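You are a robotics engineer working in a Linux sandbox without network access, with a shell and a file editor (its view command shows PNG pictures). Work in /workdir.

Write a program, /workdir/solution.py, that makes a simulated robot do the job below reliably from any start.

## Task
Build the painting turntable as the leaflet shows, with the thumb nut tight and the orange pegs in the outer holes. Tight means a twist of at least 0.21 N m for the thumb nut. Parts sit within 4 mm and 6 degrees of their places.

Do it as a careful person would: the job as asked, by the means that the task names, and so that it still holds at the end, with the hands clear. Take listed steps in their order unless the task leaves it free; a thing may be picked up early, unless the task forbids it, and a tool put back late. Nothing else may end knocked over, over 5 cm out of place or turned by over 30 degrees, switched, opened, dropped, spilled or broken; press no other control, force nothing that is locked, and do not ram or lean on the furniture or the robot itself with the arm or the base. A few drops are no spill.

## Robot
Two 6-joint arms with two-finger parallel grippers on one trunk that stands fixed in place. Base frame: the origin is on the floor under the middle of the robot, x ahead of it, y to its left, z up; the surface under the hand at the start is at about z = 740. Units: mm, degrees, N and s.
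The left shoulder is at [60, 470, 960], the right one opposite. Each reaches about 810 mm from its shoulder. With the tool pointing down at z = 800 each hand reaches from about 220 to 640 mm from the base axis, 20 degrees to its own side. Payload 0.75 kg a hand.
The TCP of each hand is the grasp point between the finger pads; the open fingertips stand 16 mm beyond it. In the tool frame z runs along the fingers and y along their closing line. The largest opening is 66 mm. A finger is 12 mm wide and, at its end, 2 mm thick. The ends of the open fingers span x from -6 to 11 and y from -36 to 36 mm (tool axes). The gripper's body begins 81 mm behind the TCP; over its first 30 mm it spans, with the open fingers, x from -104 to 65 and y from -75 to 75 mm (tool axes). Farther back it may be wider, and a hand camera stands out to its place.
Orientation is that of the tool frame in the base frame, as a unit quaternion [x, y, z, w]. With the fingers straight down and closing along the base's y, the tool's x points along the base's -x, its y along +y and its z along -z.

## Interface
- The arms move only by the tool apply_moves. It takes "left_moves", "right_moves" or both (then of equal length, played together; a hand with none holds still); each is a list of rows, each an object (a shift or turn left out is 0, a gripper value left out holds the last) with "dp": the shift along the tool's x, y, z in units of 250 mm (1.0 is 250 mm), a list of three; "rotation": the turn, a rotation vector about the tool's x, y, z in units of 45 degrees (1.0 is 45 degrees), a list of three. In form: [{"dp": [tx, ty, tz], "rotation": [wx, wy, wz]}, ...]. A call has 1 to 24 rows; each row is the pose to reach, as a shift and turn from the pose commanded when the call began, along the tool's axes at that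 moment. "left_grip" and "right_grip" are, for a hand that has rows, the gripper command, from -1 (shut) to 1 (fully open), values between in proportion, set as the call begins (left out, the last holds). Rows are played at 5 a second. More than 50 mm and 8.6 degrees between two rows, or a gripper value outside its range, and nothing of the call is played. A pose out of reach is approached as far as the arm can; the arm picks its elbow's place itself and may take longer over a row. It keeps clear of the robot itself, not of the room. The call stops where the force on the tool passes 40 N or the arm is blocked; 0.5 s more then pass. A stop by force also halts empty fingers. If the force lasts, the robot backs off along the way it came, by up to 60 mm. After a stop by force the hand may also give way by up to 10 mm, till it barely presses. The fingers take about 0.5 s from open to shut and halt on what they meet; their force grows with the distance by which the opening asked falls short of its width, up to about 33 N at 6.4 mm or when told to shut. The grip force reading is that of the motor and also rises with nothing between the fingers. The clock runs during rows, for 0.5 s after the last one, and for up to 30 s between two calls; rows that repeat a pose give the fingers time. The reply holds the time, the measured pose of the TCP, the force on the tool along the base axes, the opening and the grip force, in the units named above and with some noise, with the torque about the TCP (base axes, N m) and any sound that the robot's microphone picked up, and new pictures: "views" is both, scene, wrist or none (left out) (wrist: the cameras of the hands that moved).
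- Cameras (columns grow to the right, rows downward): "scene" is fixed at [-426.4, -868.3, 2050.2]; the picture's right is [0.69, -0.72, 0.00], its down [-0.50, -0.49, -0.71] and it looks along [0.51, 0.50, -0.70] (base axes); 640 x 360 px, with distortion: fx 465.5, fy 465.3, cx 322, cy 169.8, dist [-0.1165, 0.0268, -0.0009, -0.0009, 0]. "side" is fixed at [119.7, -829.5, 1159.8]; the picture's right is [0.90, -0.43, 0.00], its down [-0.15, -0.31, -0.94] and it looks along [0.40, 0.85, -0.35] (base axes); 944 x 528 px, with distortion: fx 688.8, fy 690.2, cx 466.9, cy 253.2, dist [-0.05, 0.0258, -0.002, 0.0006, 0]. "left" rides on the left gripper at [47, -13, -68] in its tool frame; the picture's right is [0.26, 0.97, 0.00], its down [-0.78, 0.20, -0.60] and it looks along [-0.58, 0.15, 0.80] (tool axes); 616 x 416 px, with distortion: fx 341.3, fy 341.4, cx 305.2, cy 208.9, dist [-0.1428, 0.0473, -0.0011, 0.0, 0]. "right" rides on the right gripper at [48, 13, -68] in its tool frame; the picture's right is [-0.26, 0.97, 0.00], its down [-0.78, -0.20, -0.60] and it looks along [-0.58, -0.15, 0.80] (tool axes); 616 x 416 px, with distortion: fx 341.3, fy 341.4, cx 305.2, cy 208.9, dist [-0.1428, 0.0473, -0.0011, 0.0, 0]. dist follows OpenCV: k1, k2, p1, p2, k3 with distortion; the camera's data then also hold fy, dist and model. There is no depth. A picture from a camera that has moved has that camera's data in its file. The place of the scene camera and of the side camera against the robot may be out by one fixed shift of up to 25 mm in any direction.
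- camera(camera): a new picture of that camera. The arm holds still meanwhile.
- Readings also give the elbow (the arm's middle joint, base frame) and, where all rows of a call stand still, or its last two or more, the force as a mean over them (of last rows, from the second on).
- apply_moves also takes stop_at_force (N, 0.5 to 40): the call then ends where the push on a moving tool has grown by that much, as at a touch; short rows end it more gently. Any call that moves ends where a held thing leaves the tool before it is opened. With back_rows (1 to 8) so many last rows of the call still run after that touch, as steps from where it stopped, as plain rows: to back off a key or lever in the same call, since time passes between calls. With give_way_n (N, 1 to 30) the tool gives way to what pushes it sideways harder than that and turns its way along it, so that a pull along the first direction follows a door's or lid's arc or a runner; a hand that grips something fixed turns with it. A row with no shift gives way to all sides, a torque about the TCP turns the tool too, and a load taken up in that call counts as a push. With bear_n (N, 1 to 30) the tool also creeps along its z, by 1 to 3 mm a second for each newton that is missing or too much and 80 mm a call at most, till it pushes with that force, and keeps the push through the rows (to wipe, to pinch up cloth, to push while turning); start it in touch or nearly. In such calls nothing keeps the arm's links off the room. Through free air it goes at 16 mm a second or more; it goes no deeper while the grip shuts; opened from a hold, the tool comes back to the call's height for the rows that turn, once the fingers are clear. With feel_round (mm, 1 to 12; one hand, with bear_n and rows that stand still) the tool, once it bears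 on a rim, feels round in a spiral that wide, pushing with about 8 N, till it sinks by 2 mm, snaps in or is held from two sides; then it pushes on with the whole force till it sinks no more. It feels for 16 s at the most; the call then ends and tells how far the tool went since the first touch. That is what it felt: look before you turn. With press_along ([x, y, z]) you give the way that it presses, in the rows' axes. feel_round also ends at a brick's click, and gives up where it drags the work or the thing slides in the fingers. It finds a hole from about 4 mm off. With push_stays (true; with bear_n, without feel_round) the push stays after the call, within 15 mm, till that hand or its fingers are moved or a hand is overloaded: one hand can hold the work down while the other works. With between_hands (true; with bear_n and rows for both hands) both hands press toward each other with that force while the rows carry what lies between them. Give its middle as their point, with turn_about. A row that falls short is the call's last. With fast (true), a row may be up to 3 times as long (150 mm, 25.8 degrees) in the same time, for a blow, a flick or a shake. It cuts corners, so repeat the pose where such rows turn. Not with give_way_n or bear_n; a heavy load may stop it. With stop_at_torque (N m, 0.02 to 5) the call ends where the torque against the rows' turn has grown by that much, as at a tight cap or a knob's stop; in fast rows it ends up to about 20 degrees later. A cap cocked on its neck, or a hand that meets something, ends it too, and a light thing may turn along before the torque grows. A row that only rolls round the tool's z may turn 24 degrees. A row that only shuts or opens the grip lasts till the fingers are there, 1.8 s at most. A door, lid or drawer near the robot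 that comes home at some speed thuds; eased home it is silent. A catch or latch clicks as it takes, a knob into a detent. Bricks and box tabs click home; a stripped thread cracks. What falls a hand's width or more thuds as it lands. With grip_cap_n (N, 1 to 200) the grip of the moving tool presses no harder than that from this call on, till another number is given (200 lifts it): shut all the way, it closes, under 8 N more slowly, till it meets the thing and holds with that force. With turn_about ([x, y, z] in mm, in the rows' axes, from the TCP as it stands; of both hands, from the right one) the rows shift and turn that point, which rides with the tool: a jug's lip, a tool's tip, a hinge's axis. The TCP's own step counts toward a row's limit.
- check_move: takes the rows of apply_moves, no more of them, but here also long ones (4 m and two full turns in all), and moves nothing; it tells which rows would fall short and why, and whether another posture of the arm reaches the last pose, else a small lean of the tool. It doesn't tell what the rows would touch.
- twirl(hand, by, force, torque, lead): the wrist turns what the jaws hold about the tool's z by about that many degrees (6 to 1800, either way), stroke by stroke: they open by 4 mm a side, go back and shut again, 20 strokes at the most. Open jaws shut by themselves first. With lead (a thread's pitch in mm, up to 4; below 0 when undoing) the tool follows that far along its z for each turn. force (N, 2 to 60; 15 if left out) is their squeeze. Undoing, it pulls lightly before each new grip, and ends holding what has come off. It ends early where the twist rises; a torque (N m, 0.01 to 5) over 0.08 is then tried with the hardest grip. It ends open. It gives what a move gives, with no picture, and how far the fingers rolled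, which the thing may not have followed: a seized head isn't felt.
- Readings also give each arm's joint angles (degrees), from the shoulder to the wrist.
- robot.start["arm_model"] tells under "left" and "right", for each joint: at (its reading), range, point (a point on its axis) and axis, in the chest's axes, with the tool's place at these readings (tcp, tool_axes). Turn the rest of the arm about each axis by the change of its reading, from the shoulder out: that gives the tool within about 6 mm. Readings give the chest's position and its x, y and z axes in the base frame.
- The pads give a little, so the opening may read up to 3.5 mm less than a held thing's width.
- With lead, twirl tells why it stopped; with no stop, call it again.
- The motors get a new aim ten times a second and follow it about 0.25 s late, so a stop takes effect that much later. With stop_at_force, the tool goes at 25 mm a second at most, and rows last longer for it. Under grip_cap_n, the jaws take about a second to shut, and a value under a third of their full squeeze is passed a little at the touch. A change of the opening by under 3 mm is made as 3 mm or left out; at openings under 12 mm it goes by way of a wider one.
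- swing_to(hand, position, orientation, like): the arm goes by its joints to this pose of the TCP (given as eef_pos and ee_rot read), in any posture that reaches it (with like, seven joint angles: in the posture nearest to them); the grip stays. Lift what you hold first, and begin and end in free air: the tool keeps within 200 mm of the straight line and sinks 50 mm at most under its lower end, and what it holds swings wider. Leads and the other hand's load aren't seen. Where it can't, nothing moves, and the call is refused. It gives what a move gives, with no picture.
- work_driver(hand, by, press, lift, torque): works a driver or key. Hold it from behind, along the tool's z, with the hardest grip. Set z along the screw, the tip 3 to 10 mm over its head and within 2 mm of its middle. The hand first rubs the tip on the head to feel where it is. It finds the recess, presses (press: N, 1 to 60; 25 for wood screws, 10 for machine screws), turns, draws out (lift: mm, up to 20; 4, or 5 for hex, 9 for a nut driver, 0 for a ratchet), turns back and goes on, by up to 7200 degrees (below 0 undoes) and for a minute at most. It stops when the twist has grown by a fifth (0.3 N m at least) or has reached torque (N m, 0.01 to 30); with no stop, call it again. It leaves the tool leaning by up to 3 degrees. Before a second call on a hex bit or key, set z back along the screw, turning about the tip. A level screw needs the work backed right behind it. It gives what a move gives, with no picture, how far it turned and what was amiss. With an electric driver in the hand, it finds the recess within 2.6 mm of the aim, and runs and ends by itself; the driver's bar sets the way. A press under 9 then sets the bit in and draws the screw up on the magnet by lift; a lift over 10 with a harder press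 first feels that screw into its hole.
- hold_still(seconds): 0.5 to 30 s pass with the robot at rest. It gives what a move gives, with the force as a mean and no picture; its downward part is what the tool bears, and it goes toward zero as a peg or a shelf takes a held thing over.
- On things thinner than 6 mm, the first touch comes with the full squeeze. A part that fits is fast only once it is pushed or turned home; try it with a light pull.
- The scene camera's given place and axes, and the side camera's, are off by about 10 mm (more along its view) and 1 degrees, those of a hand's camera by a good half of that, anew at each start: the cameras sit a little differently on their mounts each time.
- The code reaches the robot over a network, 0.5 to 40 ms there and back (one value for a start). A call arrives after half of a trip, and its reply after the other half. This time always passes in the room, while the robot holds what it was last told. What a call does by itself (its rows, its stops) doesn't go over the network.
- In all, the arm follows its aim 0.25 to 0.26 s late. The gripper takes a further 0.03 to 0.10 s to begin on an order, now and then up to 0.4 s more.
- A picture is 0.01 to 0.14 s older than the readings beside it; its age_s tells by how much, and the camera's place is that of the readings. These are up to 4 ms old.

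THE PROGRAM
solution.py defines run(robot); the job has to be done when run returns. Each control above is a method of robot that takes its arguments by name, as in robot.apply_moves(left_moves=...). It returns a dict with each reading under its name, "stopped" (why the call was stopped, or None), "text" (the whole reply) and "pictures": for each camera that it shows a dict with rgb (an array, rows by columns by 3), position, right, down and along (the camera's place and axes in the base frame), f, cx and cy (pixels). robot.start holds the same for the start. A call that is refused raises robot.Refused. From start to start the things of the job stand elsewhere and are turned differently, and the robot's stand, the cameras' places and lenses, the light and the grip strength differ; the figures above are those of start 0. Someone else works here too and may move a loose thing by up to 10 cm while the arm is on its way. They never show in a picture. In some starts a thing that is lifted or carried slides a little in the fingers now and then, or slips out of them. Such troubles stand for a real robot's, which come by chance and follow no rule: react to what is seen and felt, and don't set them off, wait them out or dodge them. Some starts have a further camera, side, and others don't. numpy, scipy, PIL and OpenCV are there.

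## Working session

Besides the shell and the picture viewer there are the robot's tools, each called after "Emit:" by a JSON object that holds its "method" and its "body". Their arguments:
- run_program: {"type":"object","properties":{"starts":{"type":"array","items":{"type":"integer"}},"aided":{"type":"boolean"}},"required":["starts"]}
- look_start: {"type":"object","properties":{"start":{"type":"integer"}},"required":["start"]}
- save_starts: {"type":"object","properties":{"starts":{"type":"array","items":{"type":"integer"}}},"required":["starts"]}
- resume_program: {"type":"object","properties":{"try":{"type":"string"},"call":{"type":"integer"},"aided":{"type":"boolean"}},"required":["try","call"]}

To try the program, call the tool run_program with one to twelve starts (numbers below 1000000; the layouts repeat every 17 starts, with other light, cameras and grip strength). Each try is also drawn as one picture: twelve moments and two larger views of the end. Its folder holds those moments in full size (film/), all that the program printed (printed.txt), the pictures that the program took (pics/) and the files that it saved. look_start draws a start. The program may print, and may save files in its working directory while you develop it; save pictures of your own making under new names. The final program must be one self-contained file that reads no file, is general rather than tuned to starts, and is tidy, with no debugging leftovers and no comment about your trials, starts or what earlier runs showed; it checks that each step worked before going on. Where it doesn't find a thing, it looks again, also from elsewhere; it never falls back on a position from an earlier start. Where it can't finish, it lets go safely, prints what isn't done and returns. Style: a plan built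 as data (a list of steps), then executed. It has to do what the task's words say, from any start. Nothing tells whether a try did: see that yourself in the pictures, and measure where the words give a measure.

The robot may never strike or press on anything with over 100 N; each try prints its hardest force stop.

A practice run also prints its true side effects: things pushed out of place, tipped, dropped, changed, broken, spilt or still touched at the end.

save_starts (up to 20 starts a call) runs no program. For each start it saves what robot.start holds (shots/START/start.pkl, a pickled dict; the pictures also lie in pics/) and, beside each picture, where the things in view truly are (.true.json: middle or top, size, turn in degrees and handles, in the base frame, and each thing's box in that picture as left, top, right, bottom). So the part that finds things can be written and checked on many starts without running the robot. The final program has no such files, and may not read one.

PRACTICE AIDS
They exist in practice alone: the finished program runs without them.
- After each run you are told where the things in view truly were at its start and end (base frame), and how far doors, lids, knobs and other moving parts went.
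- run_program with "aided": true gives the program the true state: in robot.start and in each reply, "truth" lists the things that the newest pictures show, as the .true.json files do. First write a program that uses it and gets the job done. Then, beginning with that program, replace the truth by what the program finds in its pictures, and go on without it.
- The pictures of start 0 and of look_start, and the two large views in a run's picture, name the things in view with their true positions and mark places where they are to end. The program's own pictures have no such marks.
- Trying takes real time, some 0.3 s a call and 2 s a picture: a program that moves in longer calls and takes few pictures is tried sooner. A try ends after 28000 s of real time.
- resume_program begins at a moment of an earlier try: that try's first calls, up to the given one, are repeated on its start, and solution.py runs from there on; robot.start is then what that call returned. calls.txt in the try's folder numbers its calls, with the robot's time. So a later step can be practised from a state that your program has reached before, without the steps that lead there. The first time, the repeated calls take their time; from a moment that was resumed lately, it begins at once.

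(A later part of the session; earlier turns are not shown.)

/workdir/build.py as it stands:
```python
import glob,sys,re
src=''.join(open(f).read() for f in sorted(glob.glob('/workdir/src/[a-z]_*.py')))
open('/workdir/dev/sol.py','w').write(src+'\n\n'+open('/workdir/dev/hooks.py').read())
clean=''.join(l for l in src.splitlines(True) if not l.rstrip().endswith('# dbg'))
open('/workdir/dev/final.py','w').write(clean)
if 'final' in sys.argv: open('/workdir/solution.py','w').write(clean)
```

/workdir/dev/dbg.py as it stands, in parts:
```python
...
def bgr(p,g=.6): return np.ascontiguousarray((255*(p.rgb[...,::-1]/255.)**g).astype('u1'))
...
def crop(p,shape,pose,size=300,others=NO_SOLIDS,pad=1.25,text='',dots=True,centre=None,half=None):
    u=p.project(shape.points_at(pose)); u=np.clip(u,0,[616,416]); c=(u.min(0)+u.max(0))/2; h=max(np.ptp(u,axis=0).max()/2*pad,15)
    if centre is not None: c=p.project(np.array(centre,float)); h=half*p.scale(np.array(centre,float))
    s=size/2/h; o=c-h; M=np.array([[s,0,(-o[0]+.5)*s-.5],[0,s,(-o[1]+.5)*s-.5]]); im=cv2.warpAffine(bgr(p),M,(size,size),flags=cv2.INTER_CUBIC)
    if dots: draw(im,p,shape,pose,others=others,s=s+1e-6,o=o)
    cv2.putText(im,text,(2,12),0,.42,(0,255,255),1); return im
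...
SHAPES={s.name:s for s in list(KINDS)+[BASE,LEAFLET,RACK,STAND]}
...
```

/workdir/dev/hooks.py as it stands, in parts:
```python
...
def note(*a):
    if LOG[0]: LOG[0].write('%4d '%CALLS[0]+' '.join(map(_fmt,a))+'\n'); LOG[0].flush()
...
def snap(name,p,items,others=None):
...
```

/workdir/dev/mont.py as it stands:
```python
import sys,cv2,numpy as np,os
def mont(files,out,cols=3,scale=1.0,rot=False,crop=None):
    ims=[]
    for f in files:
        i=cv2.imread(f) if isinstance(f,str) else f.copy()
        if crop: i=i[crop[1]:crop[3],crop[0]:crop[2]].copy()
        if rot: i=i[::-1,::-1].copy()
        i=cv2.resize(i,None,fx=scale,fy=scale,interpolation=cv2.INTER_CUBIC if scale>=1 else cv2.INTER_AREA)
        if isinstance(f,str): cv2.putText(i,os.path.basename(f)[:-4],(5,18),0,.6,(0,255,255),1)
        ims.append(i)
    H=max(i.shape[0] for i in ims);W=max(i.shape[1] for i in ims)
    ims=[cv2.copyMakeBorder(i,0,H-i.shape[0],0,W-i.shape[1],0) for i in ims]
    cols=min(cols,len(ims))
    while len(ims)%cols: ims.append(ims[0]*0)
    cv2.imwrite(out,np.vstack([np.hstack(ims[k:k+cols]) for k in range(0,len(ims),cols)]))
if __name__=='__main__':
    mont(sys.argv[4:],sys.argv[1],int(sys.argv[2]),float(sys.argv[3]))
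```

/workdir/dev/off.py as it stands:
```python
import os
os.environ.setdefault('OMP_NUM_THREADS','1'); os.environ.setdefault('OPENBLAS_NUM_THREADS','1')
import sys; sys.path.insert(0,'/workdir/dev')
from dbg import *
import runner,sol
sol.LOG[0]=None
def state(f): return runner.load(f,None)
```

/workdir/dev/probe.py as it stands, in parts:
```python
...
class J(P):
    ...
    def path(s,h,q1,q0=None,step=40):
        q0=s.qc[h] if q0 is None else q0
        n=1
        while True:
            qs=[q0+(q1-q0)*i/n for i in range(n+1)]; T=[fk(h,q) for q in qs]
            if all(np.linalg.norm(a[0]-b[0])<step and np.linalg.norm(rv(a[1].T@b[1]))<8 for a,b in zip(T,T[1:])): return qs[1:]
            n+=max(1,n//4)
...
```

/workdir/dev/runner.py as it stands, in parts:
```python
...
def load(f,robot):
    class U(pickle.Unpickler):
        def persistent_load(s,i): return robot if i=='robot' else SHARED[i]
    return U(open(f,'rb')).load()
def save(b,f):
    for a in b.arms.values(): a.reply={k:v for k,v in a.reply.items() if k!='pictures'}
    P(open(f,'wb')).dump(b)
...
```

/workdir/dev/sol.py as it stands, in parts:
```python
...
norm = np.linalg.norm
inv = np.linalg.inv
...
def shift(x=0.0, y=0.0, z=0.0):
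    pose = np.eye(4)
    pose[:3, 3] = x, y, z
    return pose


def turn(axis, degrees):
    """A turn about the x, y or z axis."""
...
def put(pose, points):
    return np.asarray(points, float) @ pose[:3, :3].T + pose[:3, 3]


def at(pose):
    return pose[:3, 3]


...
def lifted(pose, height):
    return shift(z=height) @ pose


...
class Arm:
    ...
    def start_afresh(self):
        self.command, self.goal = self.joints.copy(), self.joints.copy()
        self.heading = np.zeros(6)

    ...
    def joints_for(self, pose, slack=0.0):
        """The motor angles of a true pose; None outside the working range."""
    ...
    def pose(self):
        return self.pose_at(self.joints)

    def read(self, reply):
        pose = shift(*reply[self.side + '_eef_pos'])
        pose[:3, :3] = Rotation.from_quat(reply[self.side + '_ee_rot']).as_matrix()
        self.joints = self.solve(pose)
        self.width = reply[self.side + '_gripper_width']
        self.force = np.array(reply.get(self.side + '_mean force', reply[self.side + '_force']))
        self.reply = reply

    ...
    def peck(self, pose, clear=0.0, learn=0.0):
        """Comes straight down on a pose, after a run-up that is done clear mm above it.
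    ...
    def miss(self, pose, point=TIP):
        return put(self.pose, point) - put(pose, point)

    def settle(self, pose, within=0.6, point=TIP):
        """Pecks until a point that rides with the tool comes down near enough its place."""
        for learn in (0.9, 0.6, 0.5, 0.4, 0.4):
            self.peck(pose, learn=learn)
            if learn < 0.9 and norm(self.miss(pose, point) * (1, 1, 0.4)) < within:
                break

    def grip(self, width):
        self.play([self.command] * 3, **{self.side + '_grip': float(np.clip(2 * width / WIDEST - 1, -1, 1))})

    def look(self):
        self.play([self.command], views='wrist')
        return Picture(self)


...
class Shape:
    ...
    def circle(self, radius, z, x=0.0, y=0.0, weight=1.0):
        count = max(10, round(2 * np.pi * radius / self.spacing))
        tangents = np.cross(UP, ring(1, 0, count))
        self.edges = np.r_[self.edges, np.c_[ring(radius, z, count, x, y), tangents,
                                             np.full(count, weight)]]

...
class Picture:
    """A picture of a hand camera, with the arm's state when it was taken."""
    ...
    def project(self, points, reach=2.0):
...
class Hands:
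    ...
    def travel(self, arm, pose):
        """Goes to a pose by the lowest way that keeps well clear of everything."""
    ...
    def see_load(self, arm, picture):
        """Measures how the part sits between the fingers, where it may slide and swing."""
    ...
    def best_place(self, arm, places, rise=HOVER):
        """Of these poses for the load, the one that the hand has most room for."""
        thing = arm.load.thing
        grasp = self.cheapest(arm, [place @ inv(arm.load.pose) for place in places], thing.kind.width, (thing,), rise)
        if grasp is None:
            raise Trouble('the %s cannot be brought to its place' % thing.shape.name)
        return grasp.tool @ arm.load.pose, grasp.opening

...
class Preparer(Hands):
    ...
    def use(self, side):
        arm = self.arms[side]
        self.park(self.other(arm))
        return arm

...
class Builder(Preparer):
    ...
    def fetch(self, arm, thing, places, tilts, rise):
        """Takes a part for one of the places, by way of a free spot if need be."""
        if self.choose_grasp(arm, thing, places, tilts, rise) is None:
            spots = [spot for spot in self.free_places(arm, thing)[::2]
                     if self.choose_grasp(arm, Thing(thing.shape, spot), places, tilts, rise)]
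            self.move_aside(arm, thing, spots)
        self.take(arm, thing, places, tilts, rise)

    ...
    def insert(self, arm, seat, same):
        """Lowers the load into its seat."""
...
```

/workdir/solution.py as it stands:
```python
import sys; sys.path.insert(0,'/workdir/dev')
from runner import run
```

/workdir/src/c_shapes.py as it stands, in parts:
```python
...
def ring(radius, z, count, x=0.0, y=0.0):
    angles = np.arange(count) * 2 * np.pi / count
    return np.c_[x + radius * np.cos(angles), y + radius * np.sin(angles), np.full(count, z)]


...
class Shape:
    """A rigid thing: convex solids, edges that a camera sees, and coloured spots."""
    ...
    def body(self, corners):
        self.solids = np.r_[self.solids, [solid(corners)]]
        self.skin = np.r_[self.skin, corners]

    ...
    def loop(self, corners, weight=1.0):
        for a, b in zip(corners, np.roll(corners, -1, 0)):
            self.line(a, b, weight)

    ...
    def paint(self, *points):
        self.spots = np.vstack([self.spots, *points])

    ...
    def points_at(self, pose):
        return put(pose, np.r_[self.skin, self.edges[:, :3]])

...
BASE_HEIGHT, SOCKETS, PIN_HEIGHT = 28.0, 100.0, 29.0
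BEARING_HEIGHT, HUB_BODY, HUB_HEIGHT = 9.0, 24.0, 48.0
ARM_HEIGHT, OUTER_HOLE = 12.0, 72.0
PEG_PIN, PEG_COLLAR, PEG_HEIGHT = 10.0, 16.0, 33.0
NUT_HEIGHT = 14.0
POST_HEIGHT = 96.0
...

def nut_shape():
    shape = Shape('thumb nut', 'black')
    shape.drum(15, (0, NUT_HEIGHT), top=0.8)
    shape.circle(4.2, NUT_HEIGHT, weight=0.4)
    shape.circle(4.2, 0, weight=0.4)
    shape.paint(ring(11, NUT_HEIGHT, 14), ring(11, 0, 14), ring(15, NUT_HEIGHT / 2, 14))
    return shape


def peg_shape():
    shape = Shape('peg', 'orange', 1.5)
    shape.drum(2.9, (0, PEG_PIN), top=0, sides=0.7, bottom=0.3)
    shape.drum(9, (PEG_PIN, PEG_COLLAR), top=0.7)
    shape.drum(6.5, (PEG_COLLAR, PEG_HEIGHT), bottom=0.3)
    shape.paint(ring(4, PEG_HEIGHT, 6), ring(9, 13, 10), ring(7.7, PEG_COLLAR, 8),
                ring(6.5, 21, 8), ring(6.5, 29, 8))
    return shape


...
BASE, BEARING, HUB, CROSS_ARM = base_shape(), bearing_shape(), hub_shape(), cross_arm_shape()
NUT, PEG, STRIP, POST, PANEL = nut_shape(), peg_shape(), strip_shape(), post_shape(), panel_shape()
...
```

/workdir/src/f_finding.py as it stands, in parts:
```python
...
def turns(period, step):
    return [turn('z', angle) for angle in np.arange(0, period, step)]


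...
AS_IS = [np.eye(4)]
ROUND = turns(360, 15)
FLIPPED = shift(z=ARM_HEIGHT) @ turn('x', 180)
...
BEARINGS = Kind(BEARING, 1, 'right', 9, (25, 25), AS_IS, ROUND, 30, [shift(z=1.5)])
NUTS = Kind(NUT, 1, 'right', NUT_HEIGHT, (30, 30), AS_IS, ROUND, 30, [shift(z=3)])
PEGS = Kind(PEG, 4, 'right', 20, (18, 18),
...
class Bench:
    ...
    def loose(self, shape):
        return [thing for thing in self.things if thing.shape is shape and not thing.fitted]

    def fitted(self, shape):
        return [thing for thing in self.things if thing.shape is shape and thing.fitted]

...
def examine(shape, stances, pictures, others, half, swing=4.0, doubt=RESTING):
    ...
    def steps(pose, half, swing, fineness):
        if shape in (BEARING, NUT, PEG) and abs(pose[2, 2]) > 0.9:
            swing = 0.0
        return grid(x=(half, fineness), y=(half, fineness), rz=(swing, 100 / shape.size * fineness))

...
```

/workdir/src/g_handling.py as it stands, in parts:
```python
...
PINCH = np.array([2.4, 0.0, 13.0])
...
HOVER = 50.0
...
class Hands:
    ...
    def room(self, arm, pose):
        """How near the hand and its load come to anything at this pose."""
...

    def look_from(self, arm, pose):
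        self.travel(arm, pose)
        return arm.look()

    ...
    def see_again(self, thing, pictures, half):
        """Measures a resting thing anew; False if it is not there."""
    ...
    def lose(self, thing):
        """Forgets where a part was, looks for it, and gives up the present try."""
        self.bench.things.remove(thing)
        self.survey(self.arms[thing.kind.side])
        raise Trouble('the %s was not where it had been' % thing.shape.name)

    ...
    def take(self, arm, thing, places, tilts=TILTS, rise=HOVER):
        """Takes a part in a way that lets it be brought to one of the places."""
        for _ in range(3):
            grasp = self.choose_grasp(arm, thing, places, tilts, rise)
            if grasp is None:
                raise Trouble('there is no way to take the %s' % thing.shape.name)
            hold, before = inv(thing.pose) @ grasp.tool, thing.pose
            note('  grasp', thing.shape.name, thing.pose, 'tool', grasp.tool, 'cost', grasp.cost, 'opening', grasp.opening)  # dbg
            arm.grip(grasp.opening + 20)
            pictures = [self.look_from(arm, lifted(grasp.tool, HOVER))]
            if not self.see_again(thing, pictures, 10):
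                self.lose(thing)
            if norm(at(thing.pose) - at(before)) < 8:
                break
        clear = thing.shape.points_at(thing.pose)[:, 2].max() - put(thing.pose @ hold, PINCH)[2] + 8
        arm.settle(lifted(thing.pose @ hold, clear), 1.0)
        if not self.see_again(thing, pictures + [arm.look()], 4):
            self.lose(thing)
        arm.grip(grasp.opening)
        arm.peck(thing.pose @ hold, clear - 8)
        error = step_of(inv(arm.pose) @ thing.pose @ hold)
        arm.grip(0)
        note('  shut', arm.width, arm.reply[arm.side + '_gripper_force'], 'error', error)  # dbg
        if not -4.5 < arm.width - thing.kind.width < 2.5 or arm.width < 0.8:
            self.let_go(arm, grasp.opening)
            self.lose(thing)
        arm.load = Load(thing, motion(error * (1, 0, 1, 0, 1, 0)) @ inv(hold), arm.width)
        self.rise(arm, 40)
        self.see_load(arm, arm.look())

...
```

View /workdir/tmp/m.jpg

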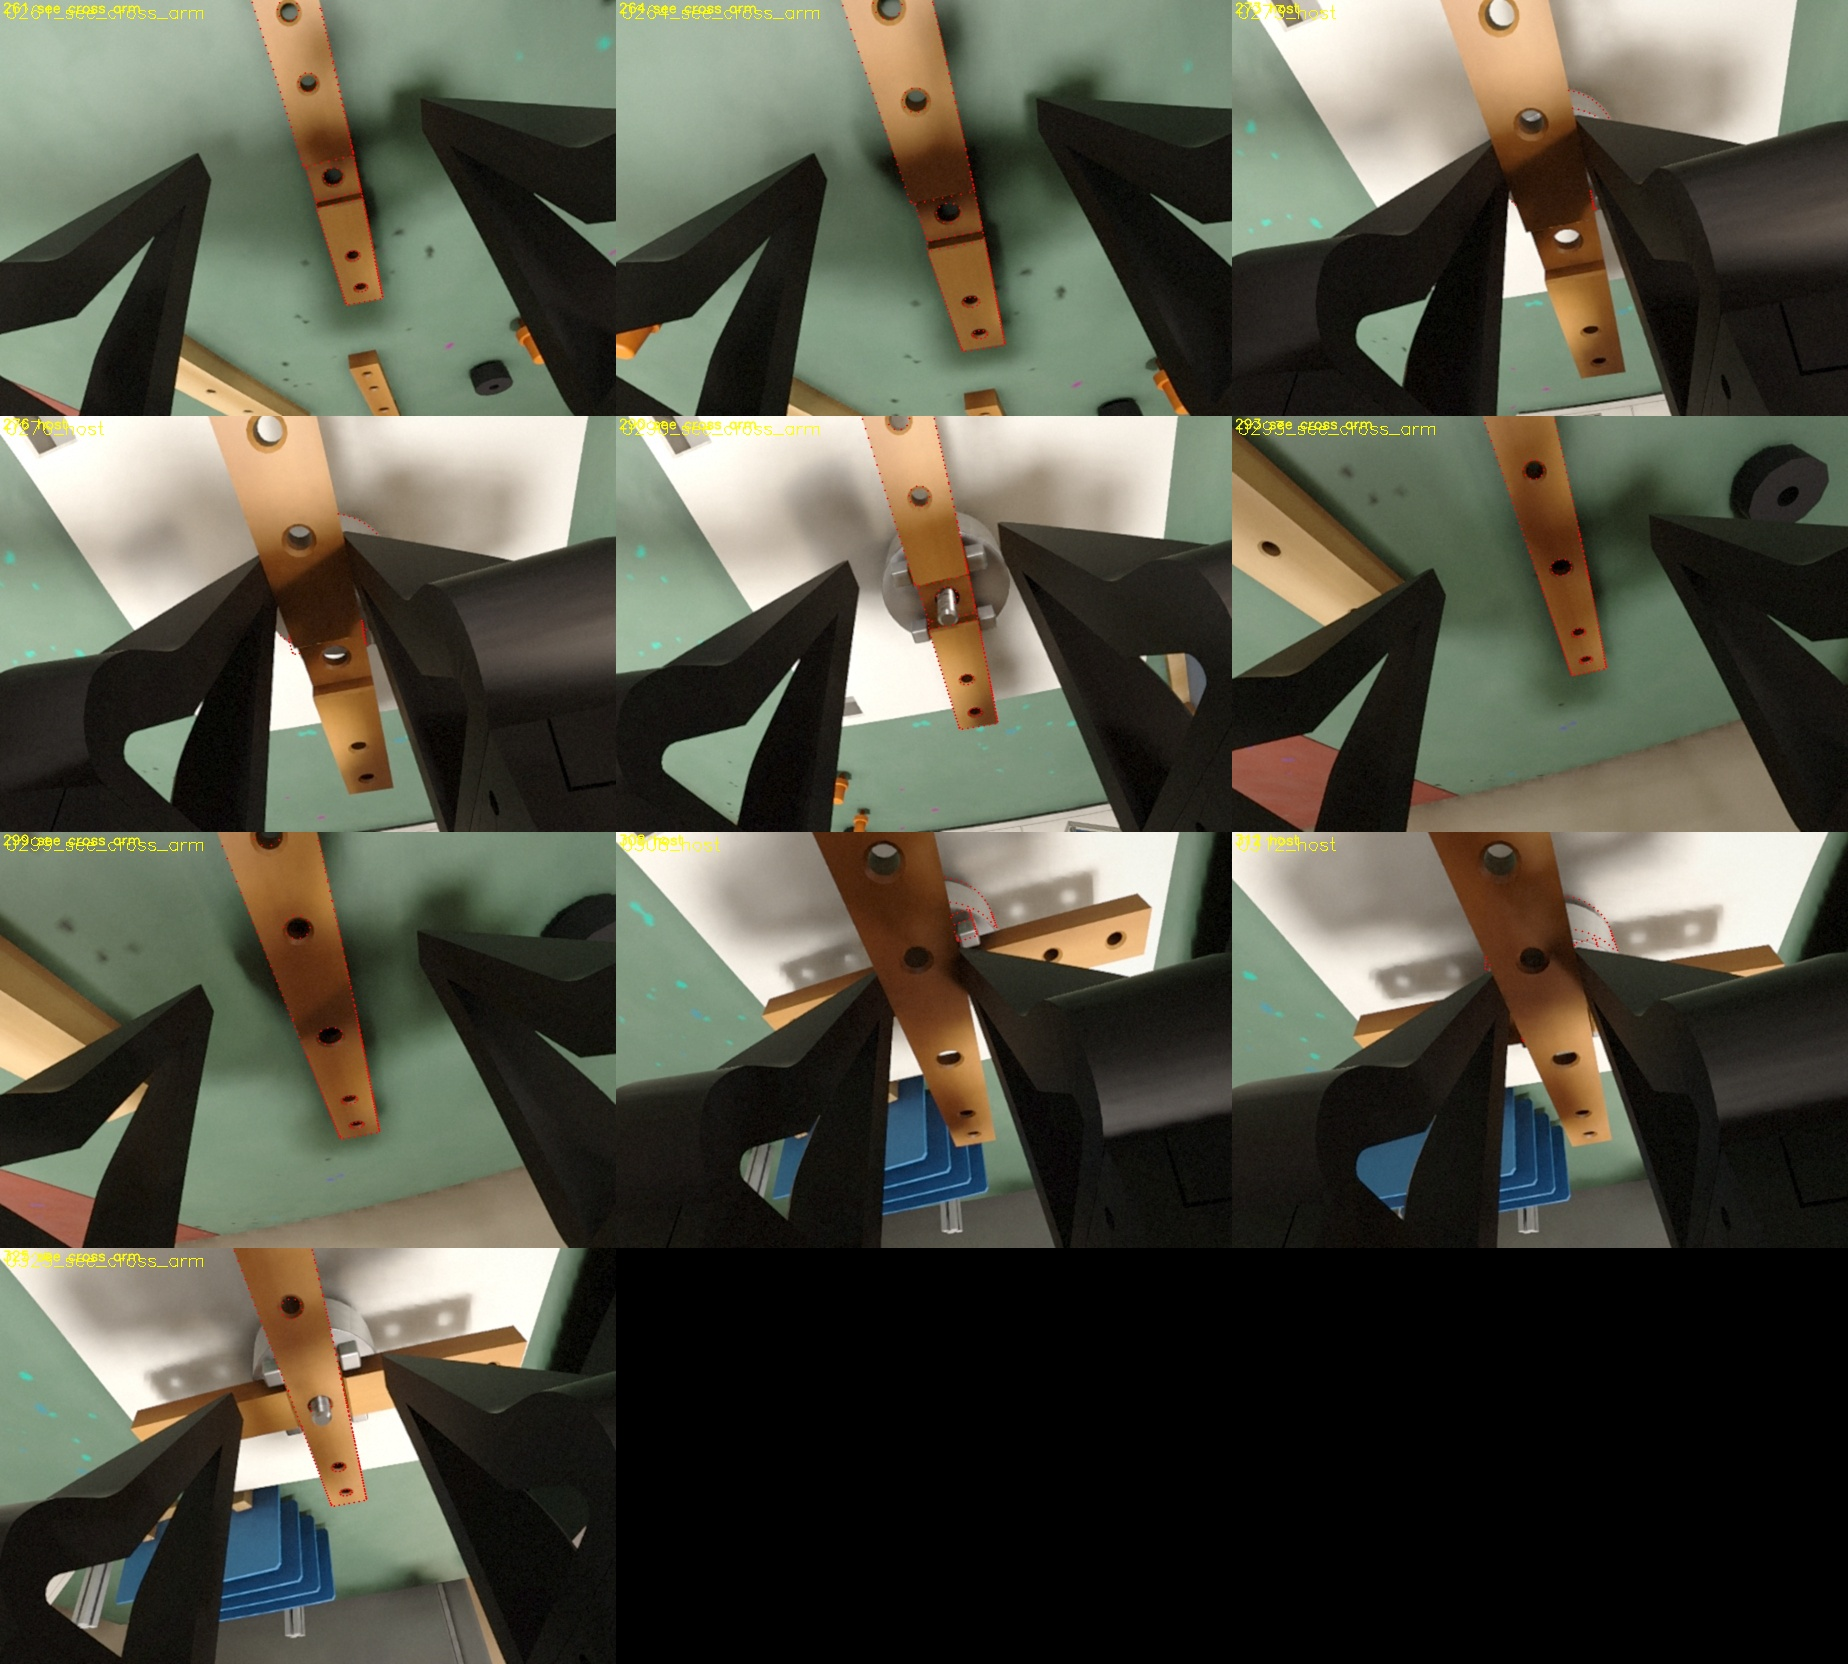

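```bash
cd /workdir; ls runs/026_start5/pics | tr '\n' ' '; python3 - <<'E'
import cv2,numpy as np,glob,sys
sys.path.insert(0,'dev')
from mont import mont
fs=sorted(glob.glob('runs/026_start5/pics/*right.png')); print(len(fs))
def c(f,x,y,h):
    i=cv2.imread(f); i=(255*(i/255.)**.65).astype('u1'); return cv2.resize(i[max(0,y-h):y+h,x-h:x+h],(600,600),interpolation=cv2.INTER_CUBIC)
s=cv2.imread('runs/026_start5/snaps/0325_see_cross_arm.jpg')
ims=[c(fs[-1],315,140,75),cv2.resize(s[130:430,480:780],(600,600)),c(fs[-1],335,220,40),c(fs[7],330,170,75),c(fs[9],570,70,45),c(fs[4],290,75,75)]
mont(ims,'tmp/m.jpg',3)
E
```

```text
300_right.json 300_right.png 303_right.json 303_right.png 306_right.json 306_right.png 314_right.json 314_right.png 316_right.json 316_right.png 319_right.json 319_right.png 321_right.json 321_right.png 327_right.json 327_right.png 334_right.json 334_right.png 337_right.json 337_right.png 343_right.json 343_right.png 351_right.json 351_right.png 353_right.json 353_right.png 357_right.json 357_right.png 359_right.json 359_right.png 364_right.json 364_right.png 371_right.json 371_right.png 17
```

View /workdir/tmp/m.jpg

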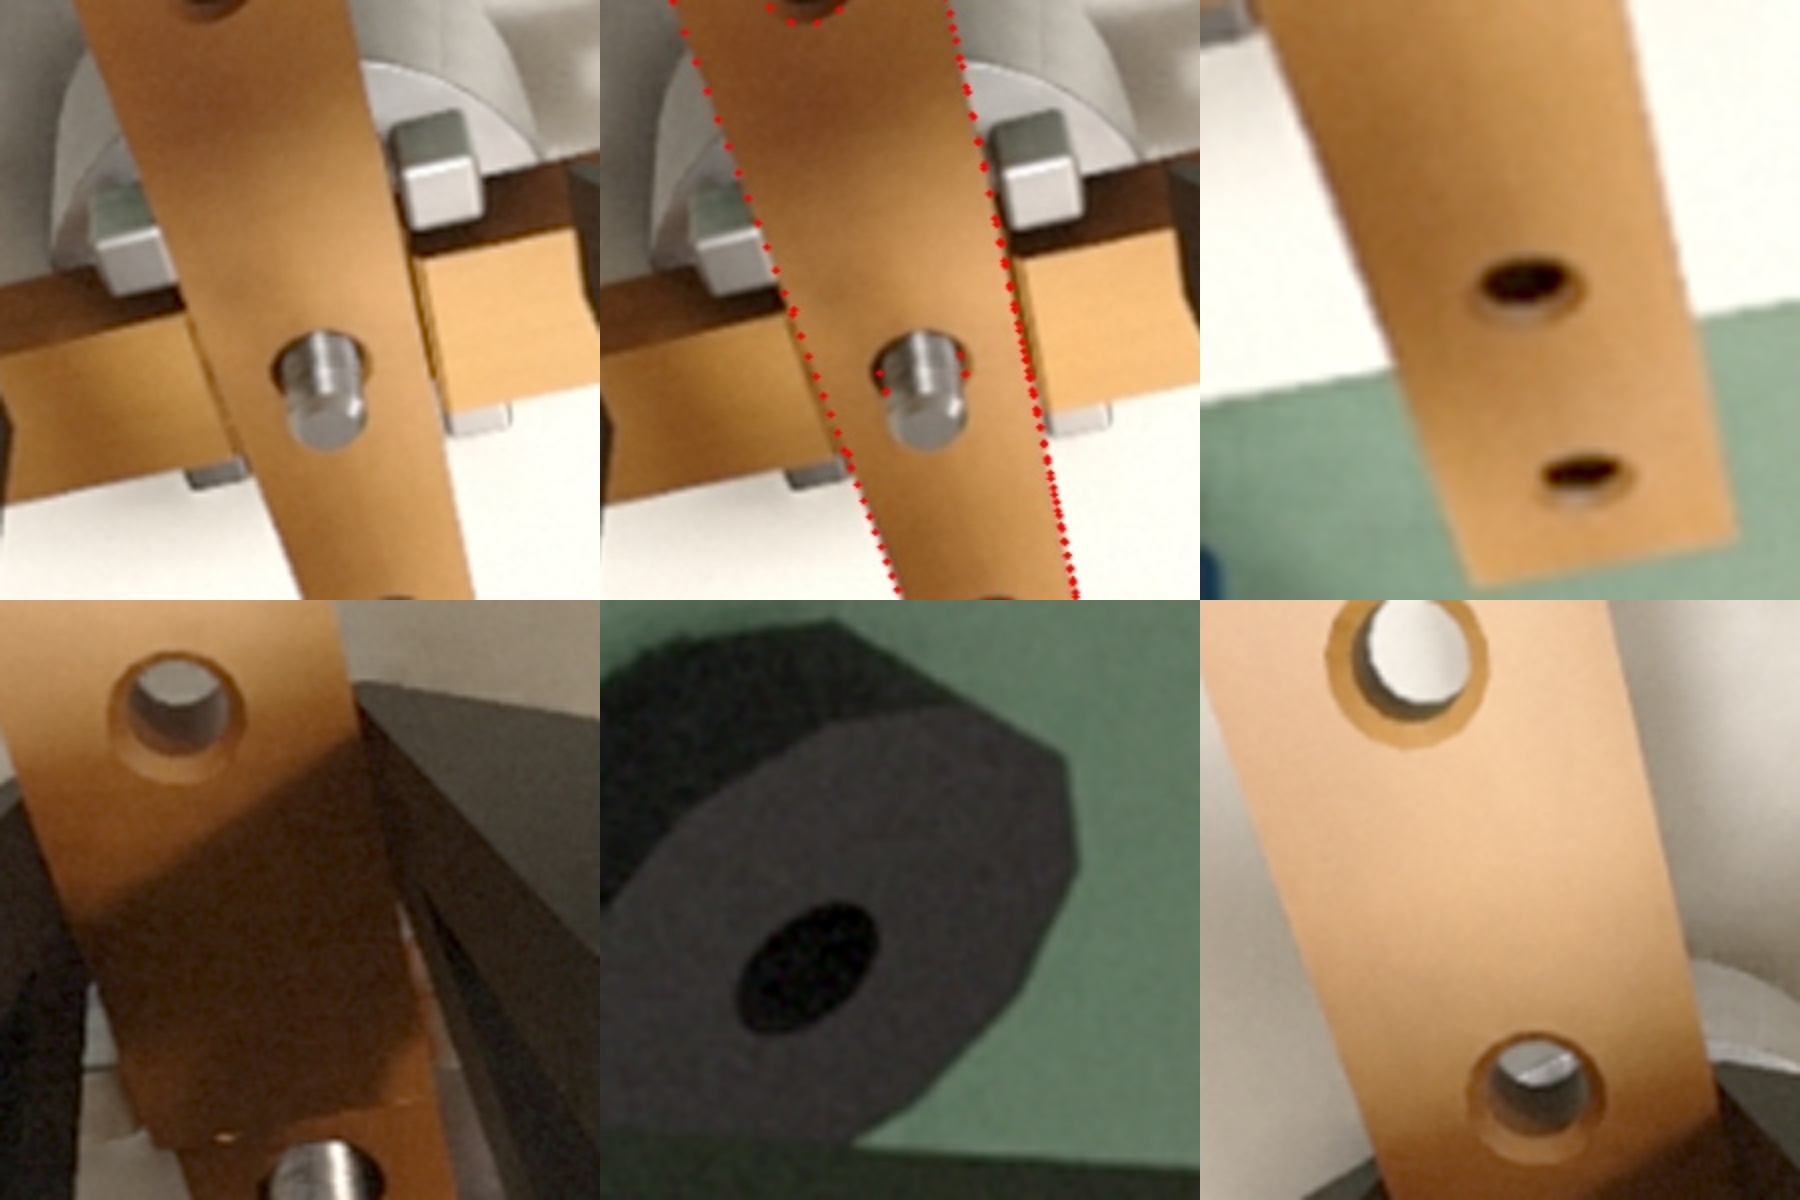

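```bash
cd /workdir; python3 - <<'E'
f='src/c_shapes.py'; s=open(f).read()
s=s.replace("BEARING_HEIGHT, HUB_BODY, HUB_HEIGHT = 9.0, 24.0, 48.0","BEARING_HEIGHT, HUB_BODY, HUB_HEIGHT = 9.0, 26.0, 48.0")
open(f,'w').write(s)
f='src/f_finding.py'; s=open(f).read()
s=s.replace("AS_IS, ROUND, 30, [shift(z=3)])","AS_IS, ROUND, 30, [shift(-2.4, 0, 4)])")
open(f,'w').write(s)
f='dev/hooks.py'; s=open(f).read()
s+='''    import copy,pickle as _pk
    q=copy.copy(p); q.arm=copy.copy(p.arm); q.arm.robot=None; q.arm.reply=None; q.arm.load=None
    _pk.dump((q,[(sh.name,po) for sh,po in items],others),open('snaps/%04d_%s.pkl'%(CALLS[0],name.replace(' ','_')),'wb'))
'''
open(f,'w').write(s)
E
python3 build.py; cat > tmp/s1.py <<'E'
base=b.bench.base.pose
hub=b.bench.fitted(HUB)[0]; hub.pose=base@shift(z=9)@turn('z',1.5)
a1,a2=b.bench.fitted(CROSS_ARM); a1.pose=hub.pose@shift(z=26); a2.pose=a1.pose@turn('z',90)@FLIPPED
arm=b.use('right'); nut=b.bench.loose(NUT)[0]
place=hub.pose@shift(z=38); places=[place@s for s in ROUND]
b.fetch(arm,nut,places,(0,),32)
pl,op=b.best_place(arm,places,32)
b.travel(arm,lifted(pl@inv(arm.load.pose),30))
p=arm.look(); b.see_load(arm,p)
note('load',arm.load.pose,arm.joints)
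tool=pl@inv(arm.load.pose); foot=at(arm.load.pose)
arm.settle(lifted(tool,15),.5,foot)
snap('hover',arm.look(),[(NUT,arm.pose@arm.load.pose),(HUB,hub.pose),(CROSS_ARM,a2.pose)])
arm.peck(lifted(tool,5),3)
note('left',arm.miss(tool,foot))
snap('on',arm.look(),[(NUT,arm.pose@arm.load.pose),(HUB,hub.pose),(CROSS_ARM,a2.pose)])
b.tool,b.foot=tool,foot
save(b,'state_9_%d.pkl'%CALLS[0])
for k in range(3):
    r=robot.twirl(hand='right',by=360,lead=1.25,torque=0.3); arm.read(r); arm.start_afresh(); CALLS[0]+=0
    note(r['text']); note({k:v for k,v in r.items() if k not in('text','pictures')})
    note('left',arm.miss(tool,foot),arm.joints)
    r=robot.camera(camera='right'); arm.reply=dict(arm.reply,pictures=r['pictures'])
    snap('twirled',Picture(arm),[(NUT,arm.pose@arm.load.pose),(HUB,hub.pose),(CROSS_ARM,a2.pose)])
E
echo '{"state":"/workdir/runs/026_start5/state_9_325.pkl","script":"/workdir/tmp/s1.py"}' > dev/cfg.json; tail -3 runs/026_start5/calls.txt | cut -c1-150; tail -2 runs/025_start5/calls.txt | cut -c1-150
```

```text
323 585.4 s apply_moves
324 586.7 s apply_moves
325 587.4 s apply_moves
257 481.1 s apply_moves
258 481.8 s apply_moves
```

Emit:
{"method": "resume_program", "body": {"try": "026_start5", "call": 325}}

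```text
start 5: the program crashed; ended at 643 s after 17 calls; force stops 0; side effects: none; picture: runs/027_start5/film.png
truly, at the start (base frame, mm): ball bearing middle [398.0, 79.0, 744.0], turned 139.0 degrees; turntable hub middle [290.0, -99.0, 764.0], turned -37.0 degrees; cross arm middle [452.0, -211.0, 746.0], turned -19.0 degrees; cross arm middle [682.0, -297.0, 746.0], turned -15.0 degrees; canvas peg middle [411.0, -319.0, 756.0], turned 104.0 degrees; grooved post middle [458.0, 407.0, 788.0], turned -81.0 degrees; splash panel middle [471.0, 308.0, 788.0], turned 11.0 degrees; canvas peg middle [418.0, -372.0, 756.0], turned -11.0 degrees; grooved post middle [624.0, 318.0, 788.0], turned -72.0 degrees; splash panel middle [478.0, 273.0, 788.0], turned 11.0 degrees; canvas peg middle [549.0, -140.0, 756.0], turned -7.0 degrees; grooved post middle [659.0, 256.0, 788.0], turned -86.0 degrees; splash panel middle [485.0, 237.0, 788.0], turned 11.0 degrees; canvas peg middle [637.0, -160.0, 756.0], turned -155.0 degrees; grooved post middle [654.0, 420.0, 788.0], turned -106.0 degrees; splash panel middle [491.0, 202.0, 788.0], turned 11.0 degrees
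truly, at the end (base frame, mm): turntable hub middle [332.0, 46.0, 801.0], turned 178.0 degrees; cross arm middle [332.0, 47.0, 809.0], turned -2.0 degrees; cross arm middle [332.0, 47.0, 809.0], turned 88.0 degrees; canvas peg middle [411.0, -319.0, 756.0], turned 104.0 degrees; grooved post middle [458.0, 407.0, 788.0], turned -81.0 degrees; splash panel middle [471.0, 308.0, 788.0], turned 11.0 degrees; canvas peg middle [418.0, -372.0, 756.0], turned -11.0 degrees; grooved post middle [624.0, 318.0, 788.0], turned -72.0 degrees; splash panel middle [478.0, 273.0, 788.0], turned 11.0 degrees; canvas peg middle [549.0, -140.0, 756.0], turned -7.0 degrees; grooved post middle [659.0, 256.0, 788.0], turned -86.0 degrees; splash panel middle [485.0, 237.0, 788.0], turned 11.0 degrees; canvas peg middle [637.0, -160.0, 756.0], turned -155.0 degrees; grooved post middle [654.0, 420.0, 788.0], turned -106.0 degrees; splash panel middle [491.0, 202.0, 788.0], turned 11.0 degrees; thumb nut middle [694.0, -201.0, 748.0], turned 174.0 degrees
Traceback (most recent call last):
  File "/workdir/dev/runner.py", line 38, in run
    exec(open(cfg['script']).read(),dict(vars(sol),b=b,robot=robot,save=save)); return
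    ~~~~^^^^^^^^^^^^^^^^^^^^^^^^^^^^^^^^^^^^^^^^^^^^^^^^^^^^^^^^^^^^^^^^^^^^^^
  File "<string>", line 6, in <module>
  File "/workdir/dev/sol.py", line 1626, in fetch
    self.move_aside(arm, thing, spots)
    ~~~~~~~~~~~~~~~^^^^^^^^^^^^^^^^^^^
  File "/workdir/dev/sol.py", line 1533, in move_aside
    self.take(arm, thing, places)
    ~~~~~~~~~^^^^^^^^^^^^^^^^^^^^
  File "/workdir/dev/sol.py", line 1363, in take
    self.lose(thing)
    ~~~~~~~~~^^^^^^^
  File "/workdir/dev/sol.py", line 1348, in lose
    raise Trouble('the %s was not where it had been' % thing.shape.name)
sol.Trouble: the thumb nut was not where it had been
```

```bash
cd /workdir; grep -v travel runs/027_start5/log.txt | cut -c1-210; S=runs/027_start5/snaps; python3 dev/mont.py tmp/m.jpg 2 0.7 $S/*.jpg
```

```text
 325   grasp thumb nut (690.4 -202.6 740.7 y0.0 l0.0) tool (684.6 -208.4 761.8 y-135.0 l144.0) cost 8.46 opening 52
 328   see thumb nut [(694.4 -201.5 741.6 y0.1 l0.0) m0.33 s0.84 t0.98] moved [4.  1.1 0.9]
 342   find thumb nut [(690.8 -203.5 739.6 y0.0 l0.0) m0.60 s1.00 t0.73]
```

View /workdir/tmp/m.jpg

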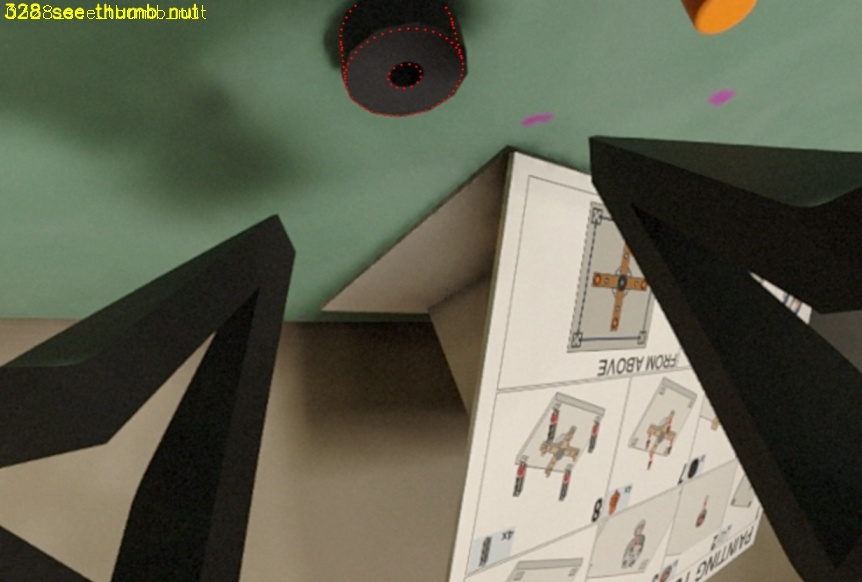

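```bash
cd /workdir; cat >> dev/off.py <<'E'
def snapload(f):
    p,items,others=pickle.load(open(f,'rb')); return p,[(SHAPES[n],po) for n,po in items],others
def rect(p,pose,half=(20,20),s=15,grid=5,g=.5):
    xs=(np.arange(2*half[0]*s)+.5)/s-half[0]; ys=half[1]-(np.arange(2*half[1]*s)+.5)/s
    pts=np.dstack(np.meshgrid(xs,ys,[0.])); u=p.project(put(pose,pts)).astype('f4')
    im=cv2.remap(bgr(p,g),u[...,0],u[...,1],cv2.INTER_CUBIC)
    for x in np.arange(-200,200,grid):
        for y in np.arange(-200,200,grid):
            c=(int((x+half[0])*s),int((half[1]-y)*s))
            cv2.circle(im,c,2 if (x or y) else 4,(0,255,255) if (x%10 or y%10) else (255,0,255),-1)
    return im
E
cat > tmp/d2.py <<'E'
import sys; sys.path.insert(0,'/workdir/dev')
from off import *
p,it,o=snapload('runs/027_start5/snaps/0328_see_thumb_nut.pkl')
mont([rect(p,it[0][1]@shift(z=14),g=.35),crop(p,NUT,it[0][1],600,dots=False)],'tmp/m.jpg',2)
E
python3 tmp/d2.py
```

```text
(no output)
```

View /workdir/tmp/m.jpg

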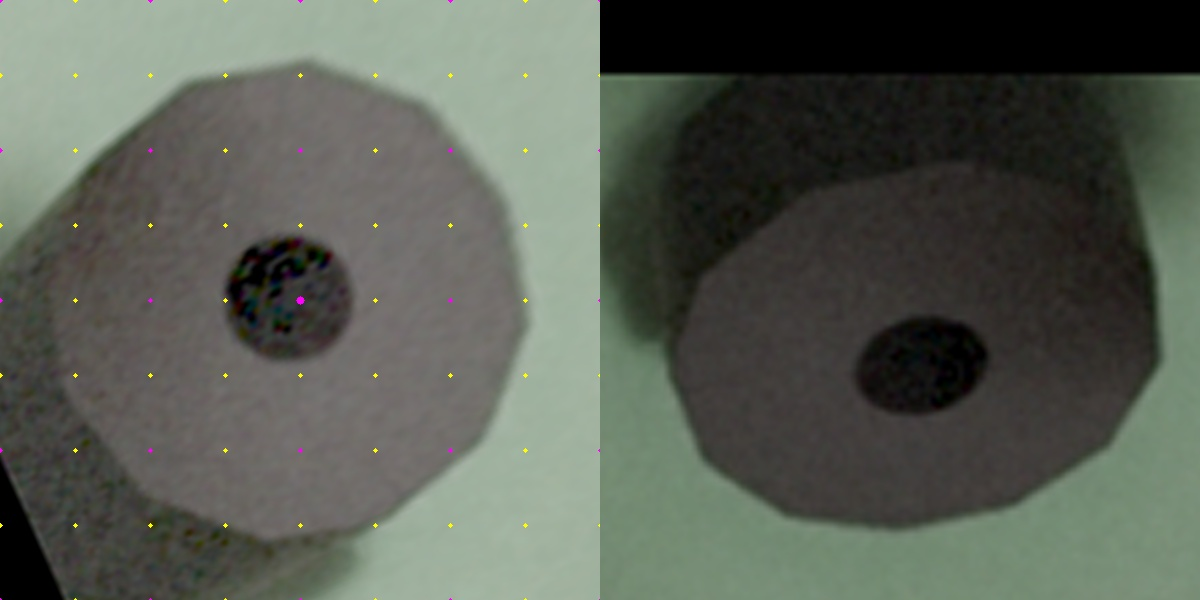

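```bash
cd /workdir; python3 - <<'E'
f='src/c_shapes.py'; s=open(f).read()
old=s[s.index("def nut_shape():"):s.index("def peg_shape():")]
new='''def nut_shape():
    shape = Shape('thumb nut', 'black')
    rims = [put(turn('z', 15), ring(16, z, 12)) for z in (0, NUT_HEIGHT)]
    shape.body(np.vstack(rims))
    shape.drums.append((15.8, (0, NUT_HEIGHT), 0.5))
    for rim, weight in zip(rims, (0.5, 1.0)):
        shape.loop(rim, weight)
        shape.circle(4.2, rim[0, 2], weight=0.7)
    shape.paint(ring(11, NUT_HEIGHT, 14), ring(11, 0, 14), ring(15.5, NUT_HEIGHT / 2, 12))
    return shape


'''
s=s.replace(old,new).replace("NUT_HEIGHT = 14.0","NUT_HEIGHT = 16.0")
open(f,'w').write(s)
f='src/f_finding.py'; s=open(f).read()
s=s.replace("NUT_HEIGHT, (30, 30), AS_IS, ROUND, 30, [shift(-2.4, 0, 4)])","NUT_HEIGHT, (31, 31), turns(30, 10), turns(360, 30), 31, [shift(-2.4, 0, 4)])")
s=s.replace("if shape in (BEARING, NUT, PEG) and","if shape in (BEARING, PEG) and")
open(f,'w').write(s)
f='src/g_handling.py'; s=open(f).read()
old=s[s.index("            hold, before = inv(thing.pose) @ grasp.tool, thing.pose"):s.index("        arm.settle(lifted(thing.pose @ hold, clear), 1.0)")]
new='''            hold, before = inv(thing.pose) @ grasp.tool, thing.pose
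            note('  grasp', thing.shape.name, thing.pose, 'tool', grasp.tool, 'cost', grasp.cost, 'opening', grasp.opening)  # dbg
            clear = thing.shape.points_at(thing.pose)[:, 2].max() - put(grasp.tool, PINCH)[2] + 8
            arm.grip(grasp.opening + 20)
            pictures = [self.look_from(arm, self.lookout(arm, grasp.tool, clear))]
            if not self.see_again(thing, pictures, 10):
                self.lose(thing)
            if norm(at(thing.pose) - at(before)) < 8:
                break
'''
s=s.replace(old,new)
s=s.replace('''    def look_from(self, arm, pose):''','''    def lookout(self, arm, tool, clear):
        """A pose a little back from a grasp, with a good view of it."""
        pose = lifted(tool, clear + 5) @ shift(z=-25)
        return pose if arm.joints_for(pose) is not None and self.room(arm, pose) > 10 else lifted(tool, HOVER)

    def look_from(self, arm, pose):''')
open(f,'w').write(s)
f='tmp/s1.py'; s=open(f).read()
s=s.replace("nut=b.bench.loose(NUT)[0]\n","nut=b.bench.loose(NUT)[0]; nut.pose=nut.pose@turn('z',10)\n")
open(f,'w').write(s)
E
python3 build.py
```

```text
(no output)
```

Emit:
{"method": "resume_program", "body": {"try": "026_start5", "call": 325}}

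```text
start 5: the program ran to its end; ended at 882 s after 50 calls; force stops 0; side effects: none; picture: runs/028_start5/film.png
truly, at the start (base frame, mm): ball bearing middle [398.0, 79.0, 744.0], turned 139.0 degrees; turntable hub middle [290.0, -99.0, 764.0], turned -37.0 degrees; cross arm middle [452.0, -211.0, 746.0], turned -19.0 degrees; cross arm middle [682.0, -297.0, 746.0], turned -15.0 degrees; canvas peg middle [411.0, -319.0, 756.0], turned 104.0 degrees; grooved post middle [458.0, 407.0, 788.0], turned -81.0 degrees; splash panel middle [471.0, 308.0, 788.0], turned 11.0 degrees; canvas peg middle [418.0, -372.0, 756.0], turned -11.0 degrees; grooved post middle [624.0, 318.0, 788.0], turned -72.0 degrees; splash panel middle [478.0, 273.0, 788.0], turned 11.0 degrees; canvas peg middle [549.0, -140.0, 756.0], turned -7.0 degrees; grooved post middle [659.0, 256.0, 788.0], turned -86.0 degrees; splash panel middle [485.0, 237.0, 788.0], turned 11.0 degrees; canvas peg middle [637.0, -160.0, 756.0], turned -155.0 degrees; grooved post middle [654.0, 420.0, 788.0], turned -106.0 degrees; splash panel middle [491.0, 202.0, 788.0], turned 11.0 degrees
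truly, at the end (base frame, mm): turntable hub middle [332.0, 46.0, 801.0], turned -161.0 degrees; cross arm middle [333.0, 46.0, 809.0], turned 17.0 degrees; cross arm middle [333.0, 46.0, 809.0], turned 109.0 degrees; canvas peg middle [411.0, -319.0, 756.0], turned 104.0 degrees; grooved post middle [458.0, 407.0, 788.0], turned -81.0 degrees; splash panel middle [471.0, 308.0, 788.0], turned 11.0 degrees; canvas peg middle [418.0, -372.0, 756.0], turned -11.0 degrees; grooved post middle [624.0, 318.0, 788.0], turned -72.0 degrees; splash panel middle [478.0, 273.0, 788.0], turned 11.0 degrees; canvas peg middle [549.0, -140.0, 756.0], turned -7.0 degrees; grooved post middle [659.0, 256.0, 788.0], turned -86.0 degrees; splash panel middle [485.0, 237.0, 788.0], turned 11.0 degrees; canvas peg middle [637.0, -160.0, 756.0], turned -155.0 degrees; grooved post middle [654.0, 420.0, 788.0], turned -106.0 degrees; splash panel middle [491.0, 202.0, 788.0], turned 11.0 degrees; thumb nut middle [333.0, 46.0, 830.0], turned -45.0 degrees
```

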